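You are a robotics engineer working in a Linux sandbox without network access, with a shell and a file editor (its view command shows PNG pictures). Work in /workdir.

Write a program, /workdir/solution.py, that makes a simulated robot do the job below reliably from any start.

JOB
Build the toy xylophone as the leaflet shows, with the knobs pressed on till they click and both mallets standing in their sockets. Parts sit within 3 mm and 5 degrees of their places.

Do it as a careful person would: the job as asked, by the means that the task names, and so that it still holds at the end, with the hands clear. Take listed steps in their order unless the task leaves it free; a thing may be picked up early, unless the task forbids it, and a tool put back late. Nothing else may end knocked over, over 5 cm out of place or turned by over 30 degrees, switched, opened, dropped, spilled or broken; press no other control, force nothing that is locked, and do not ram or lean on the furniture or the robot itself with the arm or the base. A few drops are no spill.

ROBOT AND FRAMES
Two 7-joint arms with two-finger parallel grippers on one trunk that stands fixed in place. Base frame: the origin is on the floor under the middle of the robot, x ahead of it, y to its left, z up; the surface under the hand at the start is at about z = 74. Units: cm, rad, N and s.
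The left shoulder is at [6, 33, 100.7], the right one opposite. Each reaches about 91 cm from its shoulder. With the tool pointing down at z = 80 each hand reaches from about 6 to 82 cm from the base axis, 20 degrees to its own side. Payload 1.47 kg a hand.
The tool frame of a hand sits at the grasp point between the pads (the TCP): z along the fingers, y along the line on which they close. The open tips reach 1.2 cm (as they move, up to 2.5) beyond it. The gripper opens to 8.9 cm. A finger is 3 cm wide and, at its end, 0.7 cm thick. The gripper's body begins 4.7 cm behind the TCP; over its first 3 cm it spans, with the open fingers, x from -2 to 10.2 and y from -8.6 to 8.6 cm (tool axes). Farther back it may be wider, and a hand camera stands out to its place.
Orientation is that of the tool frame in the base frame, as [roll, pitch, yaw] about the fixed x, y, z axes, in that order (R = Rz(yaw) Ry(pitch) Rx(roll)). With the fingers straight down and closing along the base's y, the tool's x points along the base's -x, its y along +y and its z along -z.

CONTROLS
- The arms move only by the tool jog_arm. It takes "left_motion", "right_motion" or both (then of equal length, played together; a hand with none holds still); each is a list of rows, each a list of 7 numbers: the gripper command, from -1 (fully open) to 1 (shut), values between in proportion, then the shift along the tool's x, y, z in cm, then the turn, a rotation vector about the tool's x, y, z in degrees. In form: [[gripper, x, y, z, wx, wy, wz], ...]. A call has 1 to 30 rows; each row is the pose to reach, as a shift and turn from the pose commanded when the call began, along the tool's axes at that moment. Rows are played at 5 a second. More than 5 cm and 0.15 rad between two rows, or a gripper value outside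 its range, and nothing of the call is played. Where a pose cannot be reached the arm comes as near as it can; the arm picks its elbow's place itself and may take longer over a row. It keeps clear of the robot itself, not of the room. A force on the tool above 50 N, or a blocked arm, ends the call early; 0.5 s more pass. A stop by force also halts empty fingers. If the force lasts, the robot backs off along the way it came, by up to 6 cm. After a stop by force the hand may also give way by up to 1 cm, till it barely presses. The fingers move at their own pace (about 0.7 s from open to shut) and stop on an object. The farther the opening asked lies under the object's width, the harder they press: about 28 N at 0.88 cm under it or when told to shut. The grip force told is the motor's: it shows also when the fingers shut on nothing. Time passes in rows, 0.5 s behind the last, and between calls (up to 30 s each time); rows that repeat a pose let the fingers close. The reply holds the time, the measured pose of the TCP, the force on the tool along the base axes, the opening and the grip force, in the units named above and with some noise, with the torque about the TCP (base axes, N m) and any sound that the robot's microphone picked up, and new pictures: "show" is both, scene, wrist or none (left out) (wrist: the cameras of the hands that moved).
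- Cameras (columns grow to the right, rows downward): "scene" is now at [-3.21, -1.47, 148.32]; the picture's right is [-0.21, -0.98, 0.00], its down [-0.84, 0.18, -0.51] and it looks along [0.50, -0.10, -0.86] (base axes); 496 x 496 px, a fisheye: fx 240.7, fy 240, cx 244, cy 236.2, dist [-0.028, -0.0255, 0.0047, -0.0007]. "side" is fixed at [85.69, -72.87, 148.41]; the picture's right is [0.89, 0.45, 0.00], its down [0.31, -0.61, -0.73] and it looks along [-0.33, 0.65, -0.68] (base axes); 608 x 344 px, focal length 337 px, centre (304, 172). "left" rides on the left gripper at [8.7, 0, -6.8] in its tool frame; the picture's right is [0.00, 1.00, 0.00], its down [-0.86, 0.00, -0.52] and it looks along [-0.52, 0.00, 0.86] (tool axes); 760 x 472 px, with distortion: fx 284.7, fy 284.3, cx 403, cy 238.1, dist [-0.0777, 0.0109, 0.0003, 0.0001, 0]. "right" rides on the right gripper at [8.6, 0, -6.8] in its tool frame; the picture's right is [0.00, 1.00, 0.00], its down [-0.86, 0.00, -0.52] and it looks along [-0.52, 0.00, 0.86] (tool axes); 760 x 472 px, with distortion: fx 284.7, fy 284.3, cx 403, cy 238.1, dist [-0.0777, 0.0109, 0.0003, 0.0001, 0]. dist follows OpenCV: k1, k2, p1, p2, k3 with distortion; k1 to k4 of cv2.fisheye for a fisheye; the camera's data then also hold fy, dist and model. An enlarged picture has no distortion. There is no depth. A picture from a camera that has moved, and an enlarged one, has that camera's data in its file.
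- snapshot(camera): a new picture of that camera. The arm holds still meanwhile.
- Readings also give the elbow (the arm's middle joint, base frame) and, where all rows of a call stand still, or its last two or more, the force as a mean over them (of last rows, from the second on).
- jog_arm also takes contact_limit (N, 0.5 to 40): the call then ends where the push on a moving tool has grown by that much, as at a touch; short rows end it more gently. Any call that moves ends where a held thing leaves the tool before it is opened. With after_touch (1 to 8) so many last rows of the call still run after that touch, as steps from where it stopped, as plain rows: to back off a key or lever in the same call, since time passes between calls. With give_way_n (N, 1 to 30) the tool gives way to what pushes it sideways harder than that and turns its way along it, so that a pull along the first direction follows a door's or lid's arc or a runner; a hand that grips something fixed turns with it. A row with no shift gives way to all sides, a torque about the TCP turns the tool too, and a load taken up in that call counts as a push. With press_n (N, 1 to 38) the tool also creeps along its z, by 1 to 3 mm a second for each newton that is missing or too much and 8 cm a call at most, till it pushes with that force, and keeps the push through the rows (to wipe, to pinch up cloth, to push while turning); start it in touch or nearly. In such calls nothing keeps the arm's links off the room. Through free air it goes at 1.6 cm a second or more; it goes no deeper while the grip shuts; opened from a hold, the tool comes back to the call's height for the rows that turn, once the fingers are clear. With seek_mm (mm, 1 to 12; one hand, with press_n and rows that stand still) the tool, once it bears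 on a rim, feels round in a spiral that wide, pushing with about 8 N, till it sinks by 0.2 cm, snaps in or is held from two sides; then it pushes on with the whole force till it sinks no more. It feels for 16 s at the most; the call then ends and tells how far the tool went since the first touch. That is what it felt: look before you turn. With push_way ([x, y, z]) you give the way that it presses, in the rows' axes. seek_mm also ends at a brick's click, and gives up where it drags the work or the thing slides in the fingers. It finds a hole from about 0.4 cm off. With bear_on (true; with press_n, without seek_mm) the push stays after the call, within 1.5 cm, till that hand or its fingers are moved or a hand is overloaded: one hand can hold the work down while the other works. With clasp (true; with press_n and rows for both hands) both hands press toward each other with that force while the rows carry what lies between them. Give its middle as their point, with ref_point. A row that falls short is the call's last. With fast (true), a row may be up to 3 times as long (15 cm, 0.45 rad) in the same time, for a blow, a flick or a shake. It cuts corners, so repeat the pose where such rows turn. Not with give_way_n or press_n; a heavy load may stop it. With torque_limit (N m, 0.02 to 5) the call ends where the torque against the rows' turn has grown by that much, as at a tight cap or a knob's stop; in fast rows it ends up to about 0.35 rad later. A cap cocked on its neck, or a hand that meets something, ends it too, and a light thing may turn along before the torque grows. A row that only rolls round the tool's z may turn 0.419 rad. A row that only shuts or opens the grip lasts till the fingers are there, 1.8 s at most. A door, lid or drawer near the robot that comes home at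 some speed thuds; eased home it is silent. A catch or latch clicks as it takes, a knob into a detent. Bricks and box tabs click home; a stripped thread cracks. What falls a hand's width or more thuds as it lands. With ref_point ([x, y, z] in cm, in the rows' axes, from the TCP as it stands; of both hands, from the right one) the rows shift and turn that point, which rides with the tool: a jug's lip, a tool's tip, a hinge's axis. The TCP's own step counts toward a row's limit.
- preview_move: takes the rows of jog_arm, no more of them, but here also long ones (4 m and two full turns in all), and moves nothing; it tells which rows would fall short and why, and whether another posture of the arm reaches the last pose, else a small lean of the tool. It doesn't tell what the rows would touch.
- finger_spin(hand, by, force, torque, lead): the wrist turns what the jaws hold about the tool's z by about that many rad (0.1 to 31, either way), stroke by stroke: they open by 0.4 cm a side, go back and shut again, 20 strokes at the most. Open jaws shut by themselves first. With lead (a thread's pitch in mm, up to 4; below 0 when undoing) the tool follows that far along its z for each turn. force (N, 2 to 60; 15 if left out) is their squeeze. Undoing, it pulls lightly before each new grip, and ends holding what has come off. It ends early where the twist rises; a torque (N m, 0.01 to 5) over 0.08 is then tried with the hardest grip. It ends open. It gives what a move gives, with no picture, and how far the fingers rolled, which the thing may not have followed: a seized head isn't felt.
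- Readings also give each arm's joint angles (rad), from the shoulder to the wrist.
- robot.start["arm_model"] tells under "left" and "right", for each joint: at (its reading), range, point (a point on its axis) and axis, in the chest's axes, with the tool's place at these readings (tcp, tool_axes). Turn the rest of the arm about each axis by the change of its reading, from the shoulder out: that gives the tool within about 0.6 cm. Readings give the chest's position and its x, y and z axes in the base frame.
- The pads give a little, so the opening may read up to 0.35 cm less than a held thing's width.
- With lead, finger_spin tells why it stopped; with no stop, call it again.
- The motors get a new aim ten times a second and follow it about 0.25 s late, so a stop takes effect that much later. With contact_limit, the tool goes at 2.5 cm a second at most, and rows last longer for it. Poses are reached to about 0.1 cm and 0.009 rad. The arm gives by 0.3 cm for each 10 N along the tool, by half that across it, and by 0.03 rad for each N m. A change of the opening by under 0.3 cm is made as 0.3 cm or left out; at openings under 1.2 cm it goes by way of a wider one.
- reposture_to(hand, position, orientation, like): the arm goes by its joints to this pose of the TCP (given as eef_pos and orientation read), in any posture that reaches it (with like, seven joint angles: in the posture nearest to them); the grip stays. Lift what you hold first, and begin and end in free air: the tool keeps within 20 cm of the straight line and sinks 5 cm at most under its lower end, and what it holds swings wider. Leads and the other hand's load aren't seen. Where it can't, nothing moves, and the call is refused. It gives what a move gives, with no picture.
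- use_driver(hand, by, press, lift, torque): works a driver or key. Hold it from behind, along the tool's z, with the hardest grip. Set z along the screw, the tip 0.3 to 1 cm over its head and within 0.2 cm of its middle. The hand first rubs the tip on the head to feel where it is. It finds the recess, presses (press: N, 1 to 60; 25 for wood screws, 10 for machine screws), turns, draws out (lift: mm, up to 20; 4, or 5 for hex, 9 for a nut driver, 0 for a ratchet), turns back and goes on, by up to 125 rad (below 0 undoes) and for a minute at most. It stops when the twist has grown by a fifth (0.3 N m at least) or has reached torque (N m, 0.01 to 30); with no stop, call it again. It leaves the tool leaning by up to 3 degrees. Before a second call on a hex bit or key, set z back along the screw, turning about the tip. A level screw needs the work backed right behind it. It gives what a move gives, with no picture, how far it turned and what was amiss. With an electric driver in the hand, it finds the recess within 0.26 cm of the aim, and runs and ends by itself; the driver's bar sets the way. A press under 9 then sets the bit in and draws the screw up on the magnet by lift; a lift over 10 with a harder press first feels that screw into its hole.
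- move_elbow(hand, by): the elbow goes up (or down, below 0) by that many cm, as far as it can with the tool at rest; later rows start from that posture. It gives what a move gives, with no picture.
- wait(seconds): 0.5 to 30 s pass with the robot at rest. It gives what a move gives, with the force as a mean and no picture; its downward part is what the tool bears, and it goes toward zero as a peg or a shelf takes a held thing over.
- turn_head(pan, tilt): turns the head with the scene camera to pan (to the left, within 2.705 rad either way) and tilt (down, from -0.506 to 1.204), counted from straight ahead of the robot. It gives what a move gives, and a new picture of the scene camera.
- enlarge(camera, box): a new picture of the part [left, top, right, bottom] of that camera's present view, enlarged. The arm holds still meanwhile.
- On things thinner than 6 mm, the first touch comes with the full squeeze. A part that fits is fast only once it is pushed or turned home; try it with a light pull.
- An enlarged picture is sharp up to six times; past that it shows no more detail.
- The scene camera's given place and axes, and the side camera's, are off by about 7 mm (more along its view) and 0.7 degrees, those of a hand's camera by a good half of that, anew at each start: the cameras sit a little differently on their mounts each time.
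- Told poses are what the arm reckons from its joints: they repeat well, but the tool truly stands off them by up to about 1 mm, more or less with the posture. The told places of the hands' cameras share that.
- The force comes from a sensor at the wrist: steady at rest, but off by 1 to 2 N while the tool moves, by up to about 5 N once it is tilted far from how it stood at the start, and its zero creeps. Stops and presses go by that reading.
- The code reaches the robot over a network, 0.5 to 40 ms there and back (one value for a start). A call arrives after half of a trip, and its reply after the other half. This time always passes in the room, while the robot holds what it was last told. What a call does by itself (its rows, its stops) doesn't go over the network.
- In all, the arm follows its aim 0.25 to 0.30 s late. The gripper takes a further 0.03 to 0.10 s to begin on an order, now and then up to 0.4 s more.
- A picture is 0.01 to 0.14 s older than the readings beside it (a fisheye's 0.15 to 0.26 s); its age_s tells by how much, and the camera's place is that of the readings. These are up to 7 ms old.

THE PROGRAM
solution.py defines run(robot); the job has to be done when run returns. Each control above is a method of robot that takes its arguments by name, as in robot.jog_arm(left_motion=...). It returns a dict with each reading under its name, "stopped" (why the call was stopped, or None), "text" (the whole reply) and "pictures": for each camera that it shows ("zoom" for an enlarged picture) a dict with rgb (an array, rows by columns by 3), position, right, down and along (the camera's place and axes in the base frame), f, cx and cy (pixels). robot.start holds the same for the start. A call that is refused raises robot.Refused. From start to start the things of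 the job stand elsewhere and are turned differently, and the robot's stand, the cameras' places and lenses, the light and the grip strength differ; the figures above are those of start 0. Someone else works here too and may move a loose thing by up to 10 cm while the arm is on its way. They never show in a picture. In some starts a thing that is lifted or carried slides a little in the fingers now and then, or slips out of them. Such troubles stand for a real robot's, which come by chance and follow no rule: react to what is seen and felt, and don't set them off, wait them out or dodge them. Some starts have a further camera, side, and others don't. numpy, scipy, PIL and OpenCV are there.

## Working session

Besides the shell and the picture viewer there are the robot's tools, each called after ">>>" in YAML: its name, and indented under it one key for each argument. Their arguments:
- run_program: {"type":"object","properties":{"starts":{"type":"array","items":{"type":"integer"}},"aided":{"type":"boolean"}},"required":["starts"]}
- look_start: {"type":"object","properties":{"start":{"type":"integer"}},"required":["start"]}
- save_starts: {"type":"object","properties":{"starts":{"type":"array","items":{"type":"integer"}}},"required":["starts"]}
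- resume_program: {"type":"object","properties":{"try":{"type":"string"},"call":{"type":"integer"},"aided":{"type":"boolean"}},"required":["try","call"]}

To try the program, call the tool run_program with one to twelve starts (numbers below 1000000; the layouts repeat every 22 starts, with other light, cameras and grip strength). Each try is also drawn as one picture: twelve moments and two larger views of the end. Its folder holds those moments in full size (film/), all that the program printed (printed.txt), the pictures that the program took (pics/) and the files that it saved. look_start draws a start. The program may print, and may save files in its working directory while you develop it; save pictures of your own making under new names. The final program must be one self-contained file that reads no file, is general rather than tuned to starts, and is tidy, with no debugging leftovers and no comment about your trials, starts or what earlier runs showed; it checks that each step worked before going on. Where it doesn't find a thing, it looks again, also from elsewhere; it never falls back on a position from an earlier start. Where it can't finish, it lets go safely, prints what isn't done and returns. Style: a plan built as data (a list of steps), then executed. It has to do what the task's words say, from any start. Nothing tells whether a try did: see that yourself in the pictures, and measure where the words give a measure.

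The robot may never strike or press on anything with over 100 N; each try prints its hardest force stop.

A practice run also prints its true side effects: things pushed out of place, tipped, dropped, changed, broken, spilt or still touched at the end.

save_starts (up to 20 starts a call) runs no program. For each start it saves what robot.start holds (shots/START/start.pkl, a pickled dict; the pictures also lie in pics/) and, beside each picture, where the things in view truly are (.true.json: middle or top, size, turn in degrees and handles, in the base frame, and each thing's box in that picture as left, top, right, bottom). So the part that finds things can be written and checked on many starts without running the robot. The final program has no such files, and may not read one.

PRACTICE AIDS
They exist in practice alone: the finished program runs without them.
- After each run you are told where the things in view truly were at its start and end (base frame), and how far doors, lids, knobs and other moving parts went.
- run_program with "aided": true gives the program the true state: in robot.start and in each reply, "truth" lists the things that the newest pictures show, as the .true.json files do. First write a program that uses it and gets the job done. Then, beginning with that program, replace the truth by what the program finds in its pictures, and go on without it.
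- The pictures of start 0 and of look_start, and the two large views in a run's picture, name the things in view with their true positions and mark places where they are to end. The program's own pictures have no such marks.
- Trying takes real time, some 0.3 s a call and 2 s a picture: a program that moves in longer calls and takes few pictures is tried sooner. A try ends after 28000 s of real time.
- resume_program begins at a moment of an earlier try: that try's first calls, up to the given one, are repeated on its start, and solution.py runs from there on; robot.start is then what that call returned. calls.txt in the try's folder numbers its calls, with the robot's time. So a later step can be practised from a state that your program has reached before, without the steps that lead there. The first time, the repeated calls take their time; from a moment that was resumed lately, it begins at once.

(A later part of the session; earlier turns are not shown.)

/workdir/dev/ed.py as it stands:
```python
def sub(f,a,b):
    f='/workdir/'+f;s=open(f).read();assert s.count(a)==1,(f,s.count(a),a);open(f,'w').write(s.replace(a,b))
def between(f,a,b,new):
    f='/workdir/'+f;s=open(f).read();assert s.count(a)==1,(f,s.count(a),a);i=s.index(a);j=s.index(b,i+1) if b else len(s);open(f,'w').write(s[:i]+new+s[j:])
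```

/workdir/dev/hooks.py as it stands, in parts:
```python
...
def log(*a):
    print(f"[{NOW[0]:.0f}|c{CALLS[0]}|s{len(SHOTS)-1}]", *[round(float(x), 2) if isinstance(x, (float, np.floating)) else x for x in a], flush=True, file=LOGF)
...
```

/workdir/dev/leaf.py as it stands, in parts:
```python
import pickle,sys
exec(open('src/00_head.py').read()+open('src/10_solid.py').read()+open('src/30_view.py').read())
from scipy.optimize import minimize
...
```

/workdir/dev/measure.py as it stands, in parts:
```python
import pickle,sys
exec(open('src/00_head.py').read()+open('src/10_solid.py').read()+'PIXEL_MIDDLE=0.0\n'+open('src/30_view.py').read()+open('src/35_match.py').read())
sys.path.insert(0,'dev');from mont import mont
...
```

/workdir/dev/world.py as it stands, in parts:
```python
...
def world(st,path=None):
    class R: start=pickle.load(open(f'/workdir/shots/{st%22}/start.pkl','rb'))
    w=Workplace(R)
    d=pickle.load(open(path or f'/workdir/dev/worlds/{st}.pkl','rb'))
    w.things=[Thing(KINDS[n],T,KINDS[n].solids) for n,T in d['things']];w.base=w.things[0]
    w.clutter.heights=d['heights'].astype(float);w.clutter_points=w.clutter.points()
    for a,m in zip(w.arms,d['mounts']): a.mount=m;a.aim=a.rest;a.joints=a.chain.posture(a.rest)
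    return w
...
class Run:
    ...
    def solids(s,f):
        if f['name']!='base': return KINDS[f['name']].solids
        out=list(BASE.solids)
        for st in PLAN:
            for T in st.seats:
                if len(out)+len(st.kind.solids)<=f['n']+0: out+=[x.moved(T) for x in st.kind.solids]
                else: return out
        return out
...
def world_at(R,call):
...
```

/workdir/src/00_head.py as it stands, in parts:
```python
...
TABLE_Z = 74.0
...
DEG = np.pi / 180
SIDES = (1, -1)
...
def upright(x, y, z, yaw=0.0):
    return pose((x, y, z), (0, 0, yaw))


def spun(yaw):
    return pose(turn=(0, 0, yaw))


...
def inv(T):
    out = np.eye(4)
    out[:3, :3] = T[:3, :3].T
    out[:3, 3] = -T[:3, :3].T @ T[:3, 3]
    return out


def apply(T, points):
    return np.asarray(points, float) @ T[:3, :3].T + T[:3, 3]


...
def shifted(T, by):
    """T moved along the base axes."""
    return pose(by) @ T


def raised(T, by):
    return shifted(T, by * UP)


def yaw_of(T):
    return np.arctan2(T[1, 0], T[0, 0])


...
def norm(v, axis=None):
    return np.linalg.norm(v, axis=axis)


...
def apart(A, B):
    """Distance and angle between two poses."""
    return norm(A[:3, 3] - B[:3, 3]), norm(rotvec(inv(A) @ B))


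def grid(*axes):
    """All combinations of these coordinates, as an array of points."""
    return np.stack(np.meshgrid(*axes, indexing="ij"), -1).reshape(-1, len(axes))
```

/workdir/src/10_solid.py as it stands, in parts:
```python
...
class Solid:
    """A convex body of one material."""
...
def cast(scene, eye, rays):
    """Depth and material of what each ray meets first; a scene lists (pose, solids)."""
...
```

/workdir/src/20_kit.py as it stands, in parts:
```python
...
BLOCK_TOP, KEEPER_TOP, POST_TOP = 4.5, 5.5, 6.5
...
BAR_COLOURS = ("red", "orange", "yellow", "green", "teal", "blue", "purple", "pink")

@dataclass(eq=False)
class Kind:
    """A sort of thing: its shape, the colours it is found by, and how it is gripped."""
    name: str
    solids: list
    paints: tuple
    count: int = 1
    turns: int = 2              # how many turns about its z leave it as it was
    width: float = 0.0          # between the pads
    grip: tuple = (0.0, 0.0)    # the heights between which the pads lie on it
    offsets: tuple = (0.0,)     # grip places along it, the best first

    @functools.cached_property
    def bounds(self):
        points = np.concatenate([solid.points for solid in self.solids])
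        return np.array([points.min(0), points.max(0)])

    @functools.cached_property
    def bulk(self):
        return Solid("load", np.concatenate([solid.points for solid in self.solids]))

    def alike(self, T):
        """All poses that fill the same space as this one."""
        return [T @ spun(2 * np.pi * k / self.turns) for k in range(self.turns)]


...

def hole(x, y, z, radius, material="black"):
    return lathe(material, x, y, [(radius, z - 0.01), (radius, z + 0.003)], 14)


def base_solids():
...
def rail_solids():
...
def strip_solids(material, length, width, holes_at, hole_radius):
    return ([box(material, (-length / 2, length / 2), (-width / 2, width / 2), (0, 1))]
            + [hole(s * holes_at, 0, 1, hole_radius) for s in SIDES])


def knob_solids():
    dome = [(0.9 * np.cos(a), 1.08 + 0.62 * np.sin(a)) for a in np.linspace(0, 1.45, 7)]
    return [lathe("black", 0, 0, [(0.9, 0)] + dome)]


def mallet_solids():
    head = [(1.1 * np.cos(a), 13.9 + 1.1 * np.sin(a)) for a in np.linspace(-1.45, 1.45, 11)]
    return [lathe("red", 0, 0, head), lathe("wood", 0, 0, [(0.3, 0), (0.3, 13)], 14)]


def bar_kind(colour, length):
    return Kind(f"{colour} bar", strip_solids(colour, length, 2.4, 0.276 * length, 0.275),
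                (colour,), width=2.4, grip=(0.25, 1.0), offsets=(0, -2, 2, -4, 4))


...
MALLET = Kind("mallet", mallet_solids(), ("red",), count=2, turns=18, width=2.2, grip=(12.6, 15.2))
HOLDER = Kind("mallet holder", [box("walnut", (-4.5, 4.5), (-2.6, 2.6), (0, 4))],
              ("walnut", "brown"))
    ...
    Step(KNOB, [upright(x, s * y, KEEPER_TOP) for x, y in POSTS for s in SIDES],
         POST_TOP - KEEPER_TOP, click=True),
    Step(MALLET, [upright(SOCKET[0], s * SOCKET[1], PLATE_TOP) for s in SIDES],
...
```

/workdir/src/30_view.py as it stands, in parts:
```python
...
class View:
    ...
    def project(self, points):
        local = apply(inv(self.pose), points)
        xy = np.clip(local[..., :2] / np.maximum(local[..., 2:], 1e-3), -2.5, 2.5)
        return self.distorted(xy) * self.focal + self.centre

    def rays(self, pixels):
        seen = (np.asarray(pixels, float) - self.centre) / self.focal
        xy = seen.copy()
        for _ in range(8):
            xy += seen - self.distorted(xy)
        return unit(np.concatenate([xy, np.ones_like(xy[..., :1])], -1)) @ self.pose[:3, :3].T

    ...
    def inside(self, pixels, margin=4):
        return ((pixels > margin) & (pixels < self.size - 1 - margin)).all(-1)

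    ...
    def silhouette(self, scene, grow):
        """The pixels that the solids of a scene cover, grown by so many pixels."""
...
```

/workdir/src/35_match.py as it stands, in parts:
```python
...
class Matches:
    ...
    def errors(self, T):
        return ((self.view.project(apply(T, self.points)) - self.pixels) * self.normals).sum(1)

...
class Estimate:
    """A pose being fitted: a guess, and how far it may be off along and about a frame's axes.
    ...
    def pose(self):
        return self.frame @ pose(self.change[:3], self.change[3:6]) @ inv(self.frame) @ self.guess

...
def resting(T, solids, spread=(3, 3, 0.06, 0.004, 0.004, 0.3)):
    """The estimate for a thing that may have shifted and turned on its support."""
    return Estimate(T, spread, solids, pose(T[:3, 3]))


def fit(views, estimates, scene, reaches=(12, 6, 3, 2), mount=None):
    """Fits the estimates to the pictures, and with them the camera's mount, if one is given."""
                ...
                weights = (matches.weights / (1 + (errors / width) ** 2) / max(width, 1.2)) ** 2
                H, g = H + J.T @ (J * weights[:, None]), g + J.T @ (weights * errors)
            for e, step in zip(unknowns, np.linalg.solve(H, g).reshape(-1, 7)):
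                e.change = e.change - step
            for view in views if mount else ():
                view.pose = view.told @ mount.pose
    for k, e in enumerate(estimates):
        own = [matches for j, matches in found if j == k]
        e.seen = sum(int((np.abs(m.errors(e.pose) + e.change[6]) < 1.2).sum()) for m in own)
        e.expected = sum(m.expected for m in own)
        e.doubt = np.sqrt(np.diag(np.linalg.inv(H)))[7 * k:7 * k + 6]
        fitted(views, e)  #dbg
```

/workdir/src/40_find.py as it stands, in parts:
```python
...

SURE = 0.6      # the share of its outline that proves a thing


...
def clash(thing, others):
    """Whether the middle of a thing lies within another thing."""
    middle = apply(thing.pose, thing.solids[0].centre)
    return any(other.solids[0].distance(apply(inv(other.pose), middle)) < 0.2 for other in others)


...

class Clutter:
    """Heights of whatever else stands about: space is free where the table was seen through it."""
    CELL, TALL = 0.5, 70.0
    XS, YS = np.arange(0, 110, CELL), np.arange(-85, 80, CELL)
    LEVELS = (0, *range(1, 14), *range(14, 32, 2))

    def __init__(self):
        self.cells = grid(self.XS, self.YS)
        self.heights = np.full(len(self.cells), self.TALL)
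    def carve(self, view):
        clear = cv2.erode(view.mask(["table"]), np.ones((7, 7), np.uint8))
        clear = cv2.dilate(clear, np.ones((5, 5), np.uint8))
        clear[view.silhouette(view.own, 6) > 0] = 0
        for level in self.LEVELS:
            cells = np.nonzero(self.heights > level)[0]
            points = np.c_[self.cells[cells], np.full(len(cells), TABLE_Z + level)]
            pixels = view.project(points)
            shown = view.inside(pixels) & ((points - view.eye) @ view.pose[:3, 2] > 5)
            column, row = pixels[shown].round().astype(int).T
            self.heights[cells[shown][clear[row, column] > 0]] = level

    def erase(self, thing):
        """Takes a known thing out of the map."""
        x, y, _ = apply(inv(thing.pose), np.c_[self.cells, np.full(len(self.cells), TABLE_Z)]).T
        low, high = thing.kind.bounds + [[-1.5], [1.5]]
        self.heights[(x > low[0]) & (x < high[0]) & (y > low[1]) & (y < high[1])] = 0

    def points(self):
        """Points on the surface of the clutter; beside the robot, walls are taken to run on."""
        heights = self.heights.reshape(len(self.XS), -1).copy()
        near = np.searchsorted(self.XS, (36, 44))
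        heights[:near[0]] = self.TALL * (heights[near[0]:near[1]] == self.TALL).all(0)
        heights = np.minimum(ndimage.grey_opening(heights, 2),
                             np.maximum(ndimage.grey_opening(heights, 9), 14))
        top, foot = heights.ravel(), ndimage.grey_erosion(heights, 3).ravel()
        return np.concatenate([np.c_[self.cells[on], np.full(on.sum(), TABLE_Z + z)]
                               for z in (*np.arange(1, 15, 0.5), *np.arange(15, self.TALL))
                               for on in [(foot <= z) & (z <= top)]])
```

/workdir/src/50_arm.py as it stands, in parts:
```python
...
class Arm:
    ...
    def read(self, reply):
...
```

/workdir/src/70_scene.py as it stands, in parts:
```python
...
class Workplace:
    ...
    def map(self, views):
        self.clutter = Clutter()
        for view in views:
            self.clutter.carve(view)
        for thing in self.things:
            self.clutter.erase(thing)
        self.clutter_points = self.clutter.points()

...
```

View /workdir/dev/a.png

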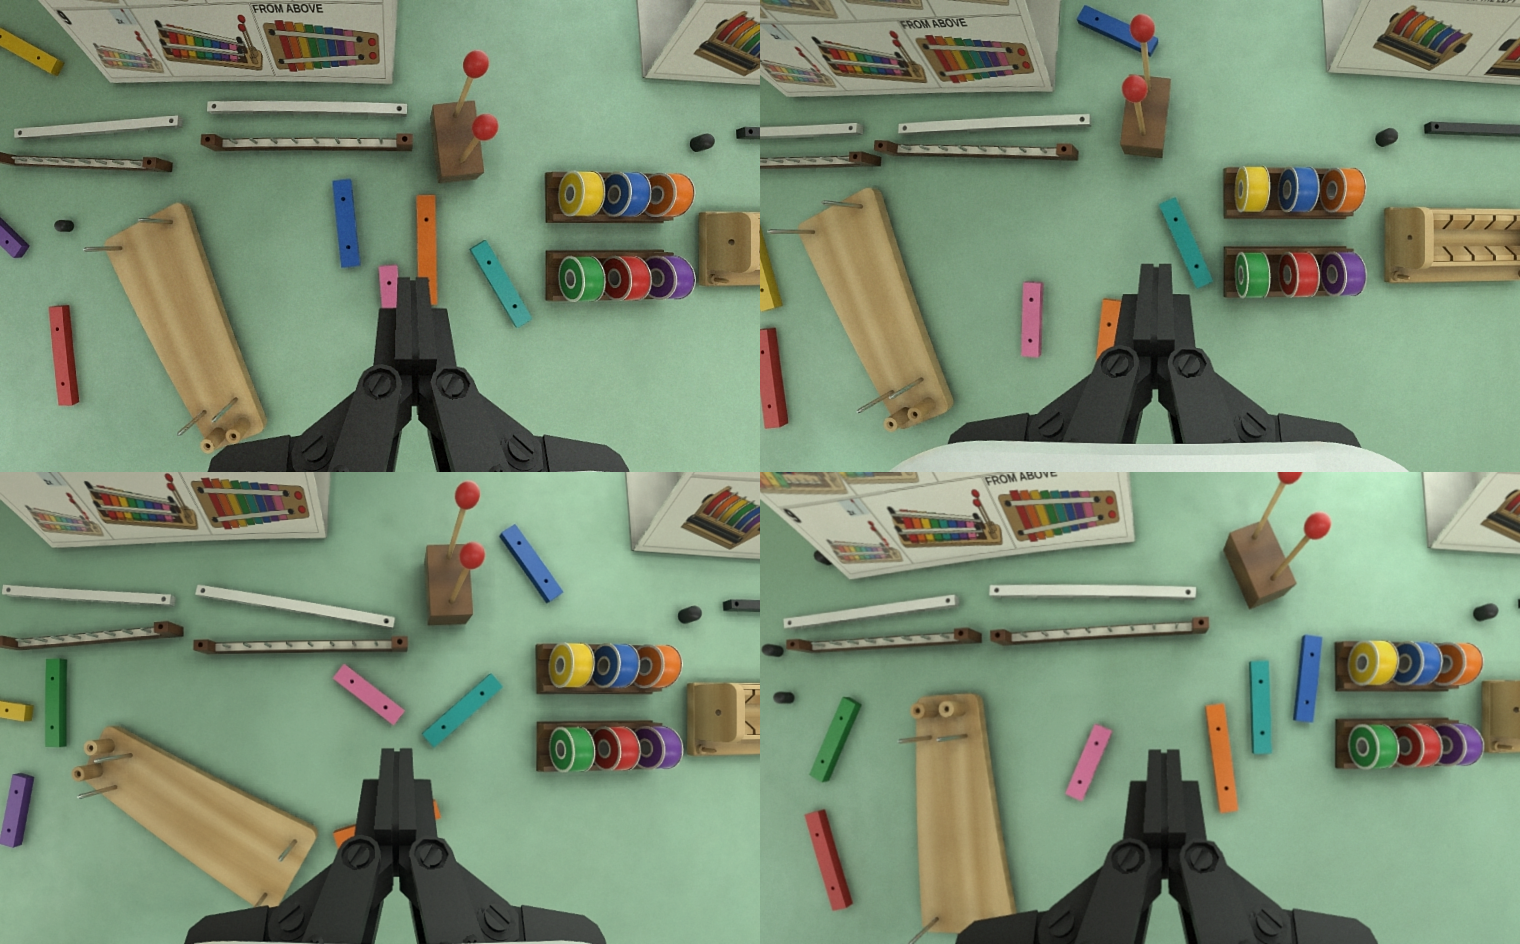

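```bash
cd /workdir && cp -r src /tmp/src_v1 && python3 - <<'E'
import sys;sys.path.insert(0,'/workdir/dev')
from ed import *
f='src/20_kit.py'
between(f,'@dataclass(eq=False)\nclass Kind:','def hole(','''@dataclass(frozen=True)
class Pinch:
    """How a part that has toppled is gripped and stood up again."""
    places: list        # poses in the part: the pads meet there, closing along y
    width: float
    leans: tuple        # degrees from upright at which it may be let go on the table


@dataclass(eq=False)
class Kind:
    """A sort of thing: its shape, the colours it is found by, and how it is gripped."""
    name: str
    solids: list
    paints: tuple
    count: int = 1
    turns: int = 2              # how many turns about its z leave it as it was
    width: float = 0.0          # between the pads
    grip: tuple = (0.0, 0.0)    # the heights between which the pads lie on it
    offsets: tuple = (0.0,)     # grip places along it, the best first
    pinch: Pinch = None

    @property
    def round(self):
        return self.turns > 2

    @functools.cached_property
    def bulk(self):
        return Solid("load", np.concatenate([solid.points for solid in self.solids]))

    @property
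    def bounds(self):
        return np.array([self.bulk.points.min(0), self.bulk.points.max(0)])

    def alike(self, T):
        """All poses that fill the same space as this one."""
        return [T @ spun(2 * np.pi * k / self.turns) for k in range(self.turns)]

    def foot(self, T):
        """The height of the lowest point."""
        return apply(T, self.bulk.points)[:, 2].min()

    def tipped(self, angle):
        """The pose in which it touches the floor z = 0, tipped over, with its middle over 0."""
        T = pose(turn=(0, angle, 0) if self.round else (-angle, 0, 0))
        return shifted(T, (*-apply(T, self.bulk.centre)[:2], -self.foot(T)))


@dataclass(eq=False)
class Thing:
    kind: Kind
    pose: np.ndarray
    solids: list
    fetched: bool = False       # it has been laid down at a handier spot
    pressed: bool = False       # the fingertips have tried to press it home

    @property
    def place(self):
        return apply(self.pose, self.kind.bulk.centre)

    @property
    def toppled(self):
        return self.pose[2, 2] < np.cos(45 * DEG)

    @property
    def tidy(self):
        """Whether it stands upright on the table, or in its holder."""
        return self.pose[2, 2] > np.cos(0.5 * DEG) and self.pose[2, 3] < TABLE_Z + 0.6

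    @property
    def skin(self):
        return apply(self.pose, np.concatenate([solid.skin for solid in self.solids]))


''')
between(f,'def bar_kind(','HOLDER = Kind','''def edge_pinch(y, offsets, lean):
    """A strip that stands on its edge is gripped by its faces, and leant over till it falls."""
    return Pinch([pose((x, -y, 0.5), (s * np.pi / 2, 0, 0)) for x in offsets for s in SIDES],
                 1.0, (lean,))


def bar_kind(colour, length):
    return Kind(f"{colour} bar", strip_solids(colour, length, 2.4, 0.276 * length, 0.275),
                (colour,), width=2.4, grip=(0.25, 1.0), offsets=(0, -2, 2, -4, 4),
                pinch=edge_pinch(0.8, (0, -3, 3), 48))


LONG_GRIPS = (4.5, 6, 3, 1.5, 0, 7.5, -2, -4, -6.5, 9)
BASE = Kind("base", base_solids(), ("wood",), turns=1)
RAIL = Kind("rail", rail_solids(), ("brown", "walnut", "white", "grey"), count=2, width=1.4,
            grip=(0.2, 1.15), offsets=LONG_GRIPS,
            pinch=Pinch([upright(s * 12.85, 0, 2.4, np.pi / 2) for s in SIDES], 1.97, (0, 15)))
BARS = [bar_kind(colour, 15 - 0.7 * k) for k, colour in enumerate(BAR_COLOURS)]
KEEPER = Kind("keeper strip", strip_solids("white", 27.68, 1.4, 12.83, 0.35), ("white", "grey"),
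              count=2, width=1.4, grip=(0.2, 1.0), offsets=LONG_GRIPS,
              pinch=edge_pinch(0.7, (0, -5, 5), 46))
KNOB = Kind("knob", knob_solids(), ("black",), count=4, turns=18, width=1.8, grip=(0.35, 1.2),
            pinch=Pinch([upright(0, 0, 0.7)], 1.8, (0, 15, 30, 90, 105)))
MALLET = Kind("mallet", mallet_solids(), ("red",), count=2, turns=18, width=2.2, grip=(12.6, 15.2),
              pinch=Pinch([upright(0, 0, 13.9)], 2.2, (86.5,)))
''')
sub(f,"POST_TOP - KEEPER_TOP, click=True),","POST_TOP - KEEPER_TOP, drop=0.25, click=True),")
sub('src/35_match.py','''        e.seen = sum(int((np.abs(m.errors(e.pose) + e.change[6]) < 1.2).sum()) for m in own)
''','''        e.seen = sum((1 / (1 + ((m.errors(e.pose) + e.change[6]) / 1.3) ** 4)).sum() for m in own)
''')
f='src/40_find.py'
sub(f,"SURE = 0.6      # the share of its outline that proves a thing\n","SURE = 0.55     # the share of its outline that proves a thing\n")
sub(f,"middle)) < 0.2 for other","middle)) < 0.5 for other")
sub(f,'''class Clutter:''','''def suspects(views, kind, scene, xs, ys):
    """Places where the pictures agree on a part's colours that no known thing accounts for."""
    zs = TABLE_Z + np.arange(-1.2, 8 + kind.bounds[1, 2] / 2, 0.8)
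    points = grid(xs, ys, zs)
    shown, painted = np.zeros((2, len(points)))
    for view in views:
        mask, hand = view.mask(kind.paints), view.silhouette(view.own, 6)
        row, column = np.nonzero(mask)
        _, known = cast(scene, view.eye, view.rays(np.c_[column, row]))
        mask[row, column] = ~np.isin(known, kind.paints)
        mask = cv2.morphologyEx(mask, cv2.MORPH_OPEN, np.ones((3, 3), np.uint8))
        shown += view.read(1 - hand, points)
        painted += view.read(cv2.dilate(mask, np.ones((3, 3), np.uint8)) * (1 - hand), points)
    agreed = (painted >= 2) & (painted > 0.7 * shown)
    labels, count = ndimage.label(agreed.reshape(len(xs), len(ys), -1), np.ones((3, 3, 3)))
    blobs = [np.nonzero(labels.ravel() == k + 1)[0] for k in range(count)]
    blobs.sort(key=lambda blob: -painted[blob].sum())
    return [np.average(points[blob], 0, (painted[blob] / shown[blob]) ** 4) for blob in blobs[:8]]


def along(axis, at):
    """A pose with its x along an axis and its y level."""
    return (upright(*at, np.arctan2(axis[1], axis[0]))
            @ pose(turn=(0, -np.arcsin(np.clip(axis[2], -1, 1)), 0)))


def attitudes(views, kind, place):
    """Rough poses of a part that passes through a place, lying any way."""
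    k = np.arange(5000)
    rise = 1 - (2 * k + 1) / len(k)
    axes = np.c_[np.sqrt(1 - rise ** 2)[:, None] * np.c_[np.cos(2.4 * k), np.sin(2.4 * k)], rise]
    spine = np.linspace(*kind.bounds[:, 2 * kind.round], 25)
    line = place + axes[:, None] * np.arange(-24, 25)[:, None] * (spine[1] - spine[0])
    paints = {*kind.paints, *(solid.material for solid in kind.solids if kind.round)}
    votes = sum(view.read(cv2.GaussianBlur(np.float32(view.mask(paints)), (0, 0), 2), line)
                for view in views)
    scores = np.lib.stride_tricks.sliding_window_view(votes, 25, 1).sum(2)
    best, poses = scores.max(), []
    while scores.max() > 0.85 * best and len(poses) < 18:
        k, first = np.unravel_index(scores.argmax(), scores.shape)
        scores[axes @ axes[k] > np.cos(45 * DEG)] = 0
        T = along(axes[k], line[k, first + 12])
        poses += ([T @ pose(turn=(0, np.pi / 2, 0))] if kind.round else
                  [T @ pose(turn=(roll * DEG, 0, 0)) for roll in (0, 45, 90)])
    middle = kind.bulk.centre if kind.round else kind.solids[0].centre
    return [T @ pose(-middle) for T in poses]


def face_up(kind, T):
    """A pose that fills the same space, with a strip's face up, or a round part's y level."""
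    if kind.round and abs(T[2, 2]) < 0.9999:
        return along(T[:3, 2], T[:3, 3]) @ pose(turn=(0, np.pi / 2, 0))
    if T[2, 2] < 0 and kind in (KEEPER, *BARS):
        return T @ pose((0, 0, 1), (np.pi, 0, 0))
    return T


def at_rest(kind, T):
    """The nearest pose in which a part would lie still on a level top."""
    angle = np.arccos(np.clip(T[2, 2], -1, 1))
    angle = min((0, 86.5 * DEG) if kind is MALLET else (0, np.pi / 2, np.pi),
                key=lambda rest: abs(rest - angle))
    middle = apply(T, kind.bulk.centre)
    still = min((upright(*middle[:2], 0, yaw_of(T @ inv(U))) @ U for U in (
        kind.tipped(s * angle) for s in SIDES)), key=lambda U: apart(U, T)[1])
    foot = middle[2] - apply(still, kind.bulk.centre)[2]
    return raised(still, foot if foot > TABLE_Z + 0.7 else TABLE_Z + 0.5 * (
        kind is MALLET and angle == 0))


def locate(views, kind, scene, poses):
    """The best fit of a part that may lie any way, starting from rough poses."""
    fits = [Estimate(T, (1, 1, 1, 0.3, 0.3, 0.3), kind.solids, T @ pose(kind.bulk.centre))
            for T in poses]
    for estimate in fits:
        fit(views, [estimate], scene, (20, 10, 5, 3, 2))
    free = max(fits, key=lambda estimate: estimate.share)
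    T = at_rest(kind, face_up(kind, free.pose))
    still = resting(T, kind.solids, (1, 1, 0.01 if kind.foot(T) < TABLE_Z + 0.6 else 0.3,
                                     0.001, 0.001, 0.3))
    fit(views, [still], scene, (6, 3, 2))
    log("  locate", len(poses), sorted(round(e.share, 2) for e in fits)[::-1][:4], "still", still.share, apply(free.pose, kind.bulk.centre), "tilt", np.arccos(free.pose[2, 2]) / DEG)  #dbg
    return still if still.share > free.share - 0.05 else free


class Clutter:''')
between(f,'''        for level in self.LEVELS:''','''    def points(self):''','''        for level in self.LEVELS:
            cells = np.nonzero(self.heights > level)[0]
            points = np.c_[self.cells[cells], np.full(len(cells), TABLE_Z + level)]
            self.heights[cells[view.read(clear, points) > 0]] = level

    def erase(self, thing):
        """Takes a known thing out of the map."""
        corners = apply(thing.pose, grid(*thing.kind.bounds.T))[:, :2]
        sides = ConvexHull(corners).equations
        self.heights[(self.cells @ sides[:, :2].T + sides[:, 2]).max(1) < 1.5] = 0

''')
sub('src/30_view.py','''    @functools.cached_property
    def labels''','''    def read(self, image, points):
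        """What an image of the same size holds where these points show; 0 outside."""
        pixels = self.project(points)
        shown = self.inside(pixels) & ((points - self.eye) @ self.pose[:3, 2] > 5)
        column, row = np.moveaxis((pixels * shown[..., None]).round().astype(int), -1, 0)
        return image[row, column] * shown

    @functools.cached_property
    def labels''')
E
cat > /tmp/t.py <<'E'
exec(open('/workdir/dev/world.py').read())
for r,k0,k1,kind in (('013_start14',66,75,BARS[5]),('013_start10',163,172,KNOB),('013_start10',193,202,KNOB),('013_start19',142,151,KNOB),('013_start19',198,207,KNOB),('013_start2',74,83,KEEPER)):
    R=Run(r);w=world_at(R,R.shots[k0]['call']);vs=[R.view(k) for k in range(k0,k1+1)]
    scene=[(t.pose,t.solids) for t in w.things if t.kind is not kind]
    print(r,{(tuple(t['centre']),t['tilt'],t['yaw']) for k in range(k0,k1+1) for t in R.shots[k]['truth'] if kind.name in t['name']})
    t0=time.time();S=suspects(vs,kind,scene,np.arange(20,101,.6),np.arange(-62,66,.6));print(len(S),time.time()-t0)
    for p in S:
        near=sorted(vs,key=lambda v:norm(v.eye-p))[:4];t0=time.time()
        print(p,end='');e=locate(near,kind,scene,attitudes(near,kind,p));print('     ->',apply(e.pose,kind.bulk.centre),round(np.arccos(min(1,e.pose[2,2]))/DEG),round(yaw_of(e.pose)/DEG),f'{time.time()-t0:.1f}s')
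E
python3 /tmp/t.py | cut -c1-220
```

```text
013_start14 {((54.3, -8.5, 78.1), 90, -153.0)}
6 1.3543832302093506
[54.21 -8.47 78.13][0|c0|s-1]   locate 6 [np.float64(0.87), np.float64(0.85), np.float64(0.54), np.float64(0.52)] still 0.87 [54.4  -8.46 78.17] tilt 89.65
     -> [54.4  -8.46 78.16] 90 176 0.7s
[ 63.61 -59.7   78.84][0|c0|s-1]   locate 6 [np.float64(0.39), np.float64(0.38), np.float64(0.35), np.float64(0.33)] still 0.07 [ 62.4  -63.72  75.29] tilt 64.3
     -> [ 62.4  -63.72  75.29] 64 -95 0.5s
[ 84.16 -18.91  78.36][0|c0|s-1]   locate 12 [np.float64(0.22), np.float64(0.21), np.float64(0.19), np.float64(0.19)] still 0.01 [ 85.03 -17.89  76.35] tilt 93.08
     -> [ 85.03 -17.89  76.35] 93 61 0.9s
[83.  -3.5 77.6][0|c0|s-1]   locate 6 [np.float64(0.21), np.float64(0.2), np.float64(0.17), np.float64(0.15)] still 0.0 [84.33 -3.11 73.58] tilt 82.68
     -> [84.33 -3.11 73.58] 83 -178 0.5s
[83.6 -3.8 79.2][0|c0|s-1]   locate 6 [np.float64(0.23), np.float64(0.21), np.float64(0.2), np.float64(0.16)] still 0.0 [84.17 -3.98 75.78] tilt 77.14
     -> [84.17 -3.98 75.78] 77 166 0.5s
[ 85.4 -18.8  80. ][0|c0|s-1]   locate 6 [np.float64(0.13), np.float64(0.11), np.float64(0.11), np.float64(0.1)] still 0.06 [ 86.72 -18.63  79.13] tilt 41.37
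     -> [ 86.72 -18.63  79.13] 41 -137 0.5s
013_start10 {((62.2, 8.8, 80.6), 0, -111.0), ((58.7, 16.8, 80.6), 0, -30.0)}
8 1.4946181774139404
[21.22 -5.04 80.3 ][0|c0|s-1]   locate 17 [np.float64(0.35), np.float64(0.27), np.float64(0.21), np.float64(0.21)] still 0.24 [21.2  -5.52 79.68] tilt 58.86
     -> [21.2  -5.52 79.68] 59 48 0.9s
[74.5  50.53 74.62][0|c0|s-1]   locate 17 [np.float64(0.91), np.float64(0.91), np.float64(0.9), np.float64(0.89)] still 0.91 [74.49 50.49 74.93] tilt 11.91
     -> [74.5  50.49 74.85] 0 82 1.1s
[20.45 30.17 78.31][0|c0|s-1]   locate 17 [np.float64(0.24), np.float64(0.24), np.float64(0.24), np.float64(0.24)] still 0.27 [20.53 29.21 77.94] tilt 95.69
     -> [20.71 29.76 77.92] 90 -32 1.0s
[36.9  5.3 80.4][0|c0|s-1]   locate 13 [np.float64(0.84), np.float64(0.84), np.float64(0.83), np.float64(0.83)] still 0.84 [37.17  5.11 80.29] tilt 102.47
     -> [37.17  5.1  80.26] 90 -170 1.0s
[ 52.8 -54.   78.8][0|c0|s-1]   locate 4 [np.float64(0.1), np.float64(0.03), np.float64(0.0), np.float64(0.0)] still 0.0 [ 52.96 -53.87  77.93] tilt 31.1
     -> [ 52.96 -53.87  77.93] 31 144 0.3s
[ 20.24 -40.28  77.12][0|c0|s-1]   locate 6 [np.float64(0.28), np.float64(0.22), np.float64(0.22), np.float64(0.21)] still 0.21 [ 19.36 -40.41  76.5 ] tilt 139.14
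     -> [ 19.36 -40.41  76.5 ] 139 12 0.4s
[ 82.85 -61.7   79.2 ][0|c0|s-1]   locate 2 [np.float64(0.25), np.float64(0.21)] still 0.21 [ 83.4  -62.5   78.63] tilt 62.21
     -> [ 83.21 -62.19  78.62] 90 -108 0.2s
[64.8  65.6  77.07][0|c0|s-1]   locate 2 [np.float64(0.24), np.float64(0.18)] still 0.17 [65.23 66.7  77.09] tilt 126.99
     -> [65.23 66.7  77.09] 127 -72 0.2s
013_start10 {((62.2, 8.8, 80.6), 0, -111.0)}
8 1.467965841293335
[21.07 -1.76 80.37][0|c0|s-1]   locate 18 [np.float64(0.0), np.float64(0.0), np.float64(0.0), np.float64(0.0)] still 0.0 [21.07 -1.76 80.58] tilt 1.15
     -> [21.07 -1.76 80.58] 0 0 1.0s
[50.96 23.76 74.82][0|c0|s-1]   locate 18 [np.float64(0.9), np.float64(0.88), np.float64(0.87), np.float64(0.86)] still 0.89 [51.12 23.92 74.84] tilt 92.68
     -> [51.1  23.91 74.91] 90 -153 1.2s
[36.99  5.31 80.25][0|c0|s-1]   locate 17 [np.float64(0.78), np.float64(0.77), np.float64(0.76), np.float64(0.75)] still 0.74 [37.05  4.98 81.07] tilt 11.08
     -> [37.09  5.01 81.06] 0 -46 1.2s
[ 64.1 -55.4  76.4][0|c0|s-1]   locate 2 [np.float64(0.25), np.float64(0.19)] still 0.16 [ 63.7  -54.43  77.07] tilt 145.97
     -> [ 63.7  -54.43  77.07] 146 108 0.2s
[ 53.3  -54.35  77.8 ][0|c0|s-1]   locate 4 [np.float64(0.08), np.float64(0.07), np.float64(0.03), np.float64(0.03)] still 0.07 [ 53.18 -53.86  77.71] tilt 150.87
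     -> [ 53.06 -53.65  77.7 ] 180 114 0.3s
[ 70.13 -61.47  77.42][0|c0|s-1]   locate 2 [np.float64(0.39), np.float64(0.25)] still 0.45 [ 70.55 -62.97  76.7 ] tilt 61.14
     -> [ 70.93 -62.76  76.68] 90 36 0.2s
[ 62.9 -46.4  80. ][0|c0|s-1]   locate 6 [np.float64(0.26), np.float64(0.24), np.float64(0.24), np.float64(0.23)] still 0.19 [ 61.7  -46.01  81.1 ] tilt 117.84
     -> [ 61.7  -46.01  81.1 ] 118 168 0.4s
[80.   1.  78.4][0|c0|s-1]   locate 4 [np.float64(0.34), np.float64(0.29), np.float64(0.27), np.float64(0.23)] still 0.35 [81.12  0.6  78.11] tilt 47.47
     -> [80.94  0.77 78.22] 90 171 0.4s
013_start19 {((51.9, 4.0, 80.6), 0, 105.0)}
7 1.47821044921875
[21.28 -3.09 80.25][0|c0|s-1]   locate 18 [np.float64(0.24), np.float64(0.22), np.float64(0.21), np.float64(0.21)] still 0.22 [21.88 -2.7  80.09] tilt 159.65
     -> [21.79 -2.49 80.08] 180 170 1.0s
[88.19 38.05 74.66][0|c0|s-1]   locate 18 [np.float64(0.91), np.float64(0.91), np.float64(0.91), np.float64(0.87)] still 0.91 [88.19 38.01 74.91] tilt 4.38
     -> [88.23 38.04 74.85] 0 -146 1.1s
[20.38 30.69 78.03][0|c0|s-1]   locate 18 [np.float64(0.24), np.float64(0.24), np.float64(0.23), np.float64(0.22)] still 0.18 [20.67 29.96 78.37] tilt 131.06
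     -> [20.67 29.96 78.37] 131 -94 1.0s
[ 33.15 -39.43  74.58][0|c0|s-1]   locate 14 [np.float64(0.86), np.float64(0.85), np.float64(0.8), np.float64(0.79)] still 0.61 [ 33.15 -39.5   75.24] tilt 25.02
     -> [ 33.15 -39.5   75.24] 25 -147 0.9s
[ 52.87 -58.61  77.77][0|c0|s-1]   locate 6 [np.float64(0.24), np.float64(0.23), np.float64(0.18), np.float64(0.14)] still 0.21 [ 52.84 -58.24  77.85] tilt 145.88
     -> [ 52.97 -57.83  77.78] 180 72 0.4s
[ 63.48 -58.08  78.28][0|c0|s-1]   locate 4 [np.float64(0.44), np.float64(0.4), np.float64(0.36), np.float64(0.32)] still 0.24 [ 63.47 -57.99  77.73] tilt 160.44
     -> [ 63.47 -57.99  77.73] 160 146 0.3s
[63.92 58.24 74.24][0|c0|s-1]   locate 8 [np.float64(0.34), np.float64(0.34), np.float64(0.31), np.float64(0.3)] still 0.17 [64.81 59.06 74.35] tilt 113.92
     -> [64.81 59.06 74.35] 114 -146 0.6s
013_start19 {((51.9, 3.9, 80.6), 0, 105.0), ((41.7, -18.4, 80.4), 167, 60.0)}
8 1.494781494140625
[21.29 -1.84 80.21]Traceback (most recent call last):
  File "/tmp/t.py", line 9, in <module>
    print(p,end='');e=locate(near,kind,scene,attitudes(near,kind,p));print('     ->',apply(e.pose,kind.bulk.centre),round(np.arccos(min(1,e.pose[2,2]))/DEG),round(yaw_of(e.pose)/DEG),f'{time.time()-t0:.1f}s')
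                      ~~~~~~^^^^^^^^^^^^^^^^^^^^^^^^^^^^^^^^^^^^^^^^
  File "solution", line 865, in locate
ValueError: max() iterable argument is empty
```

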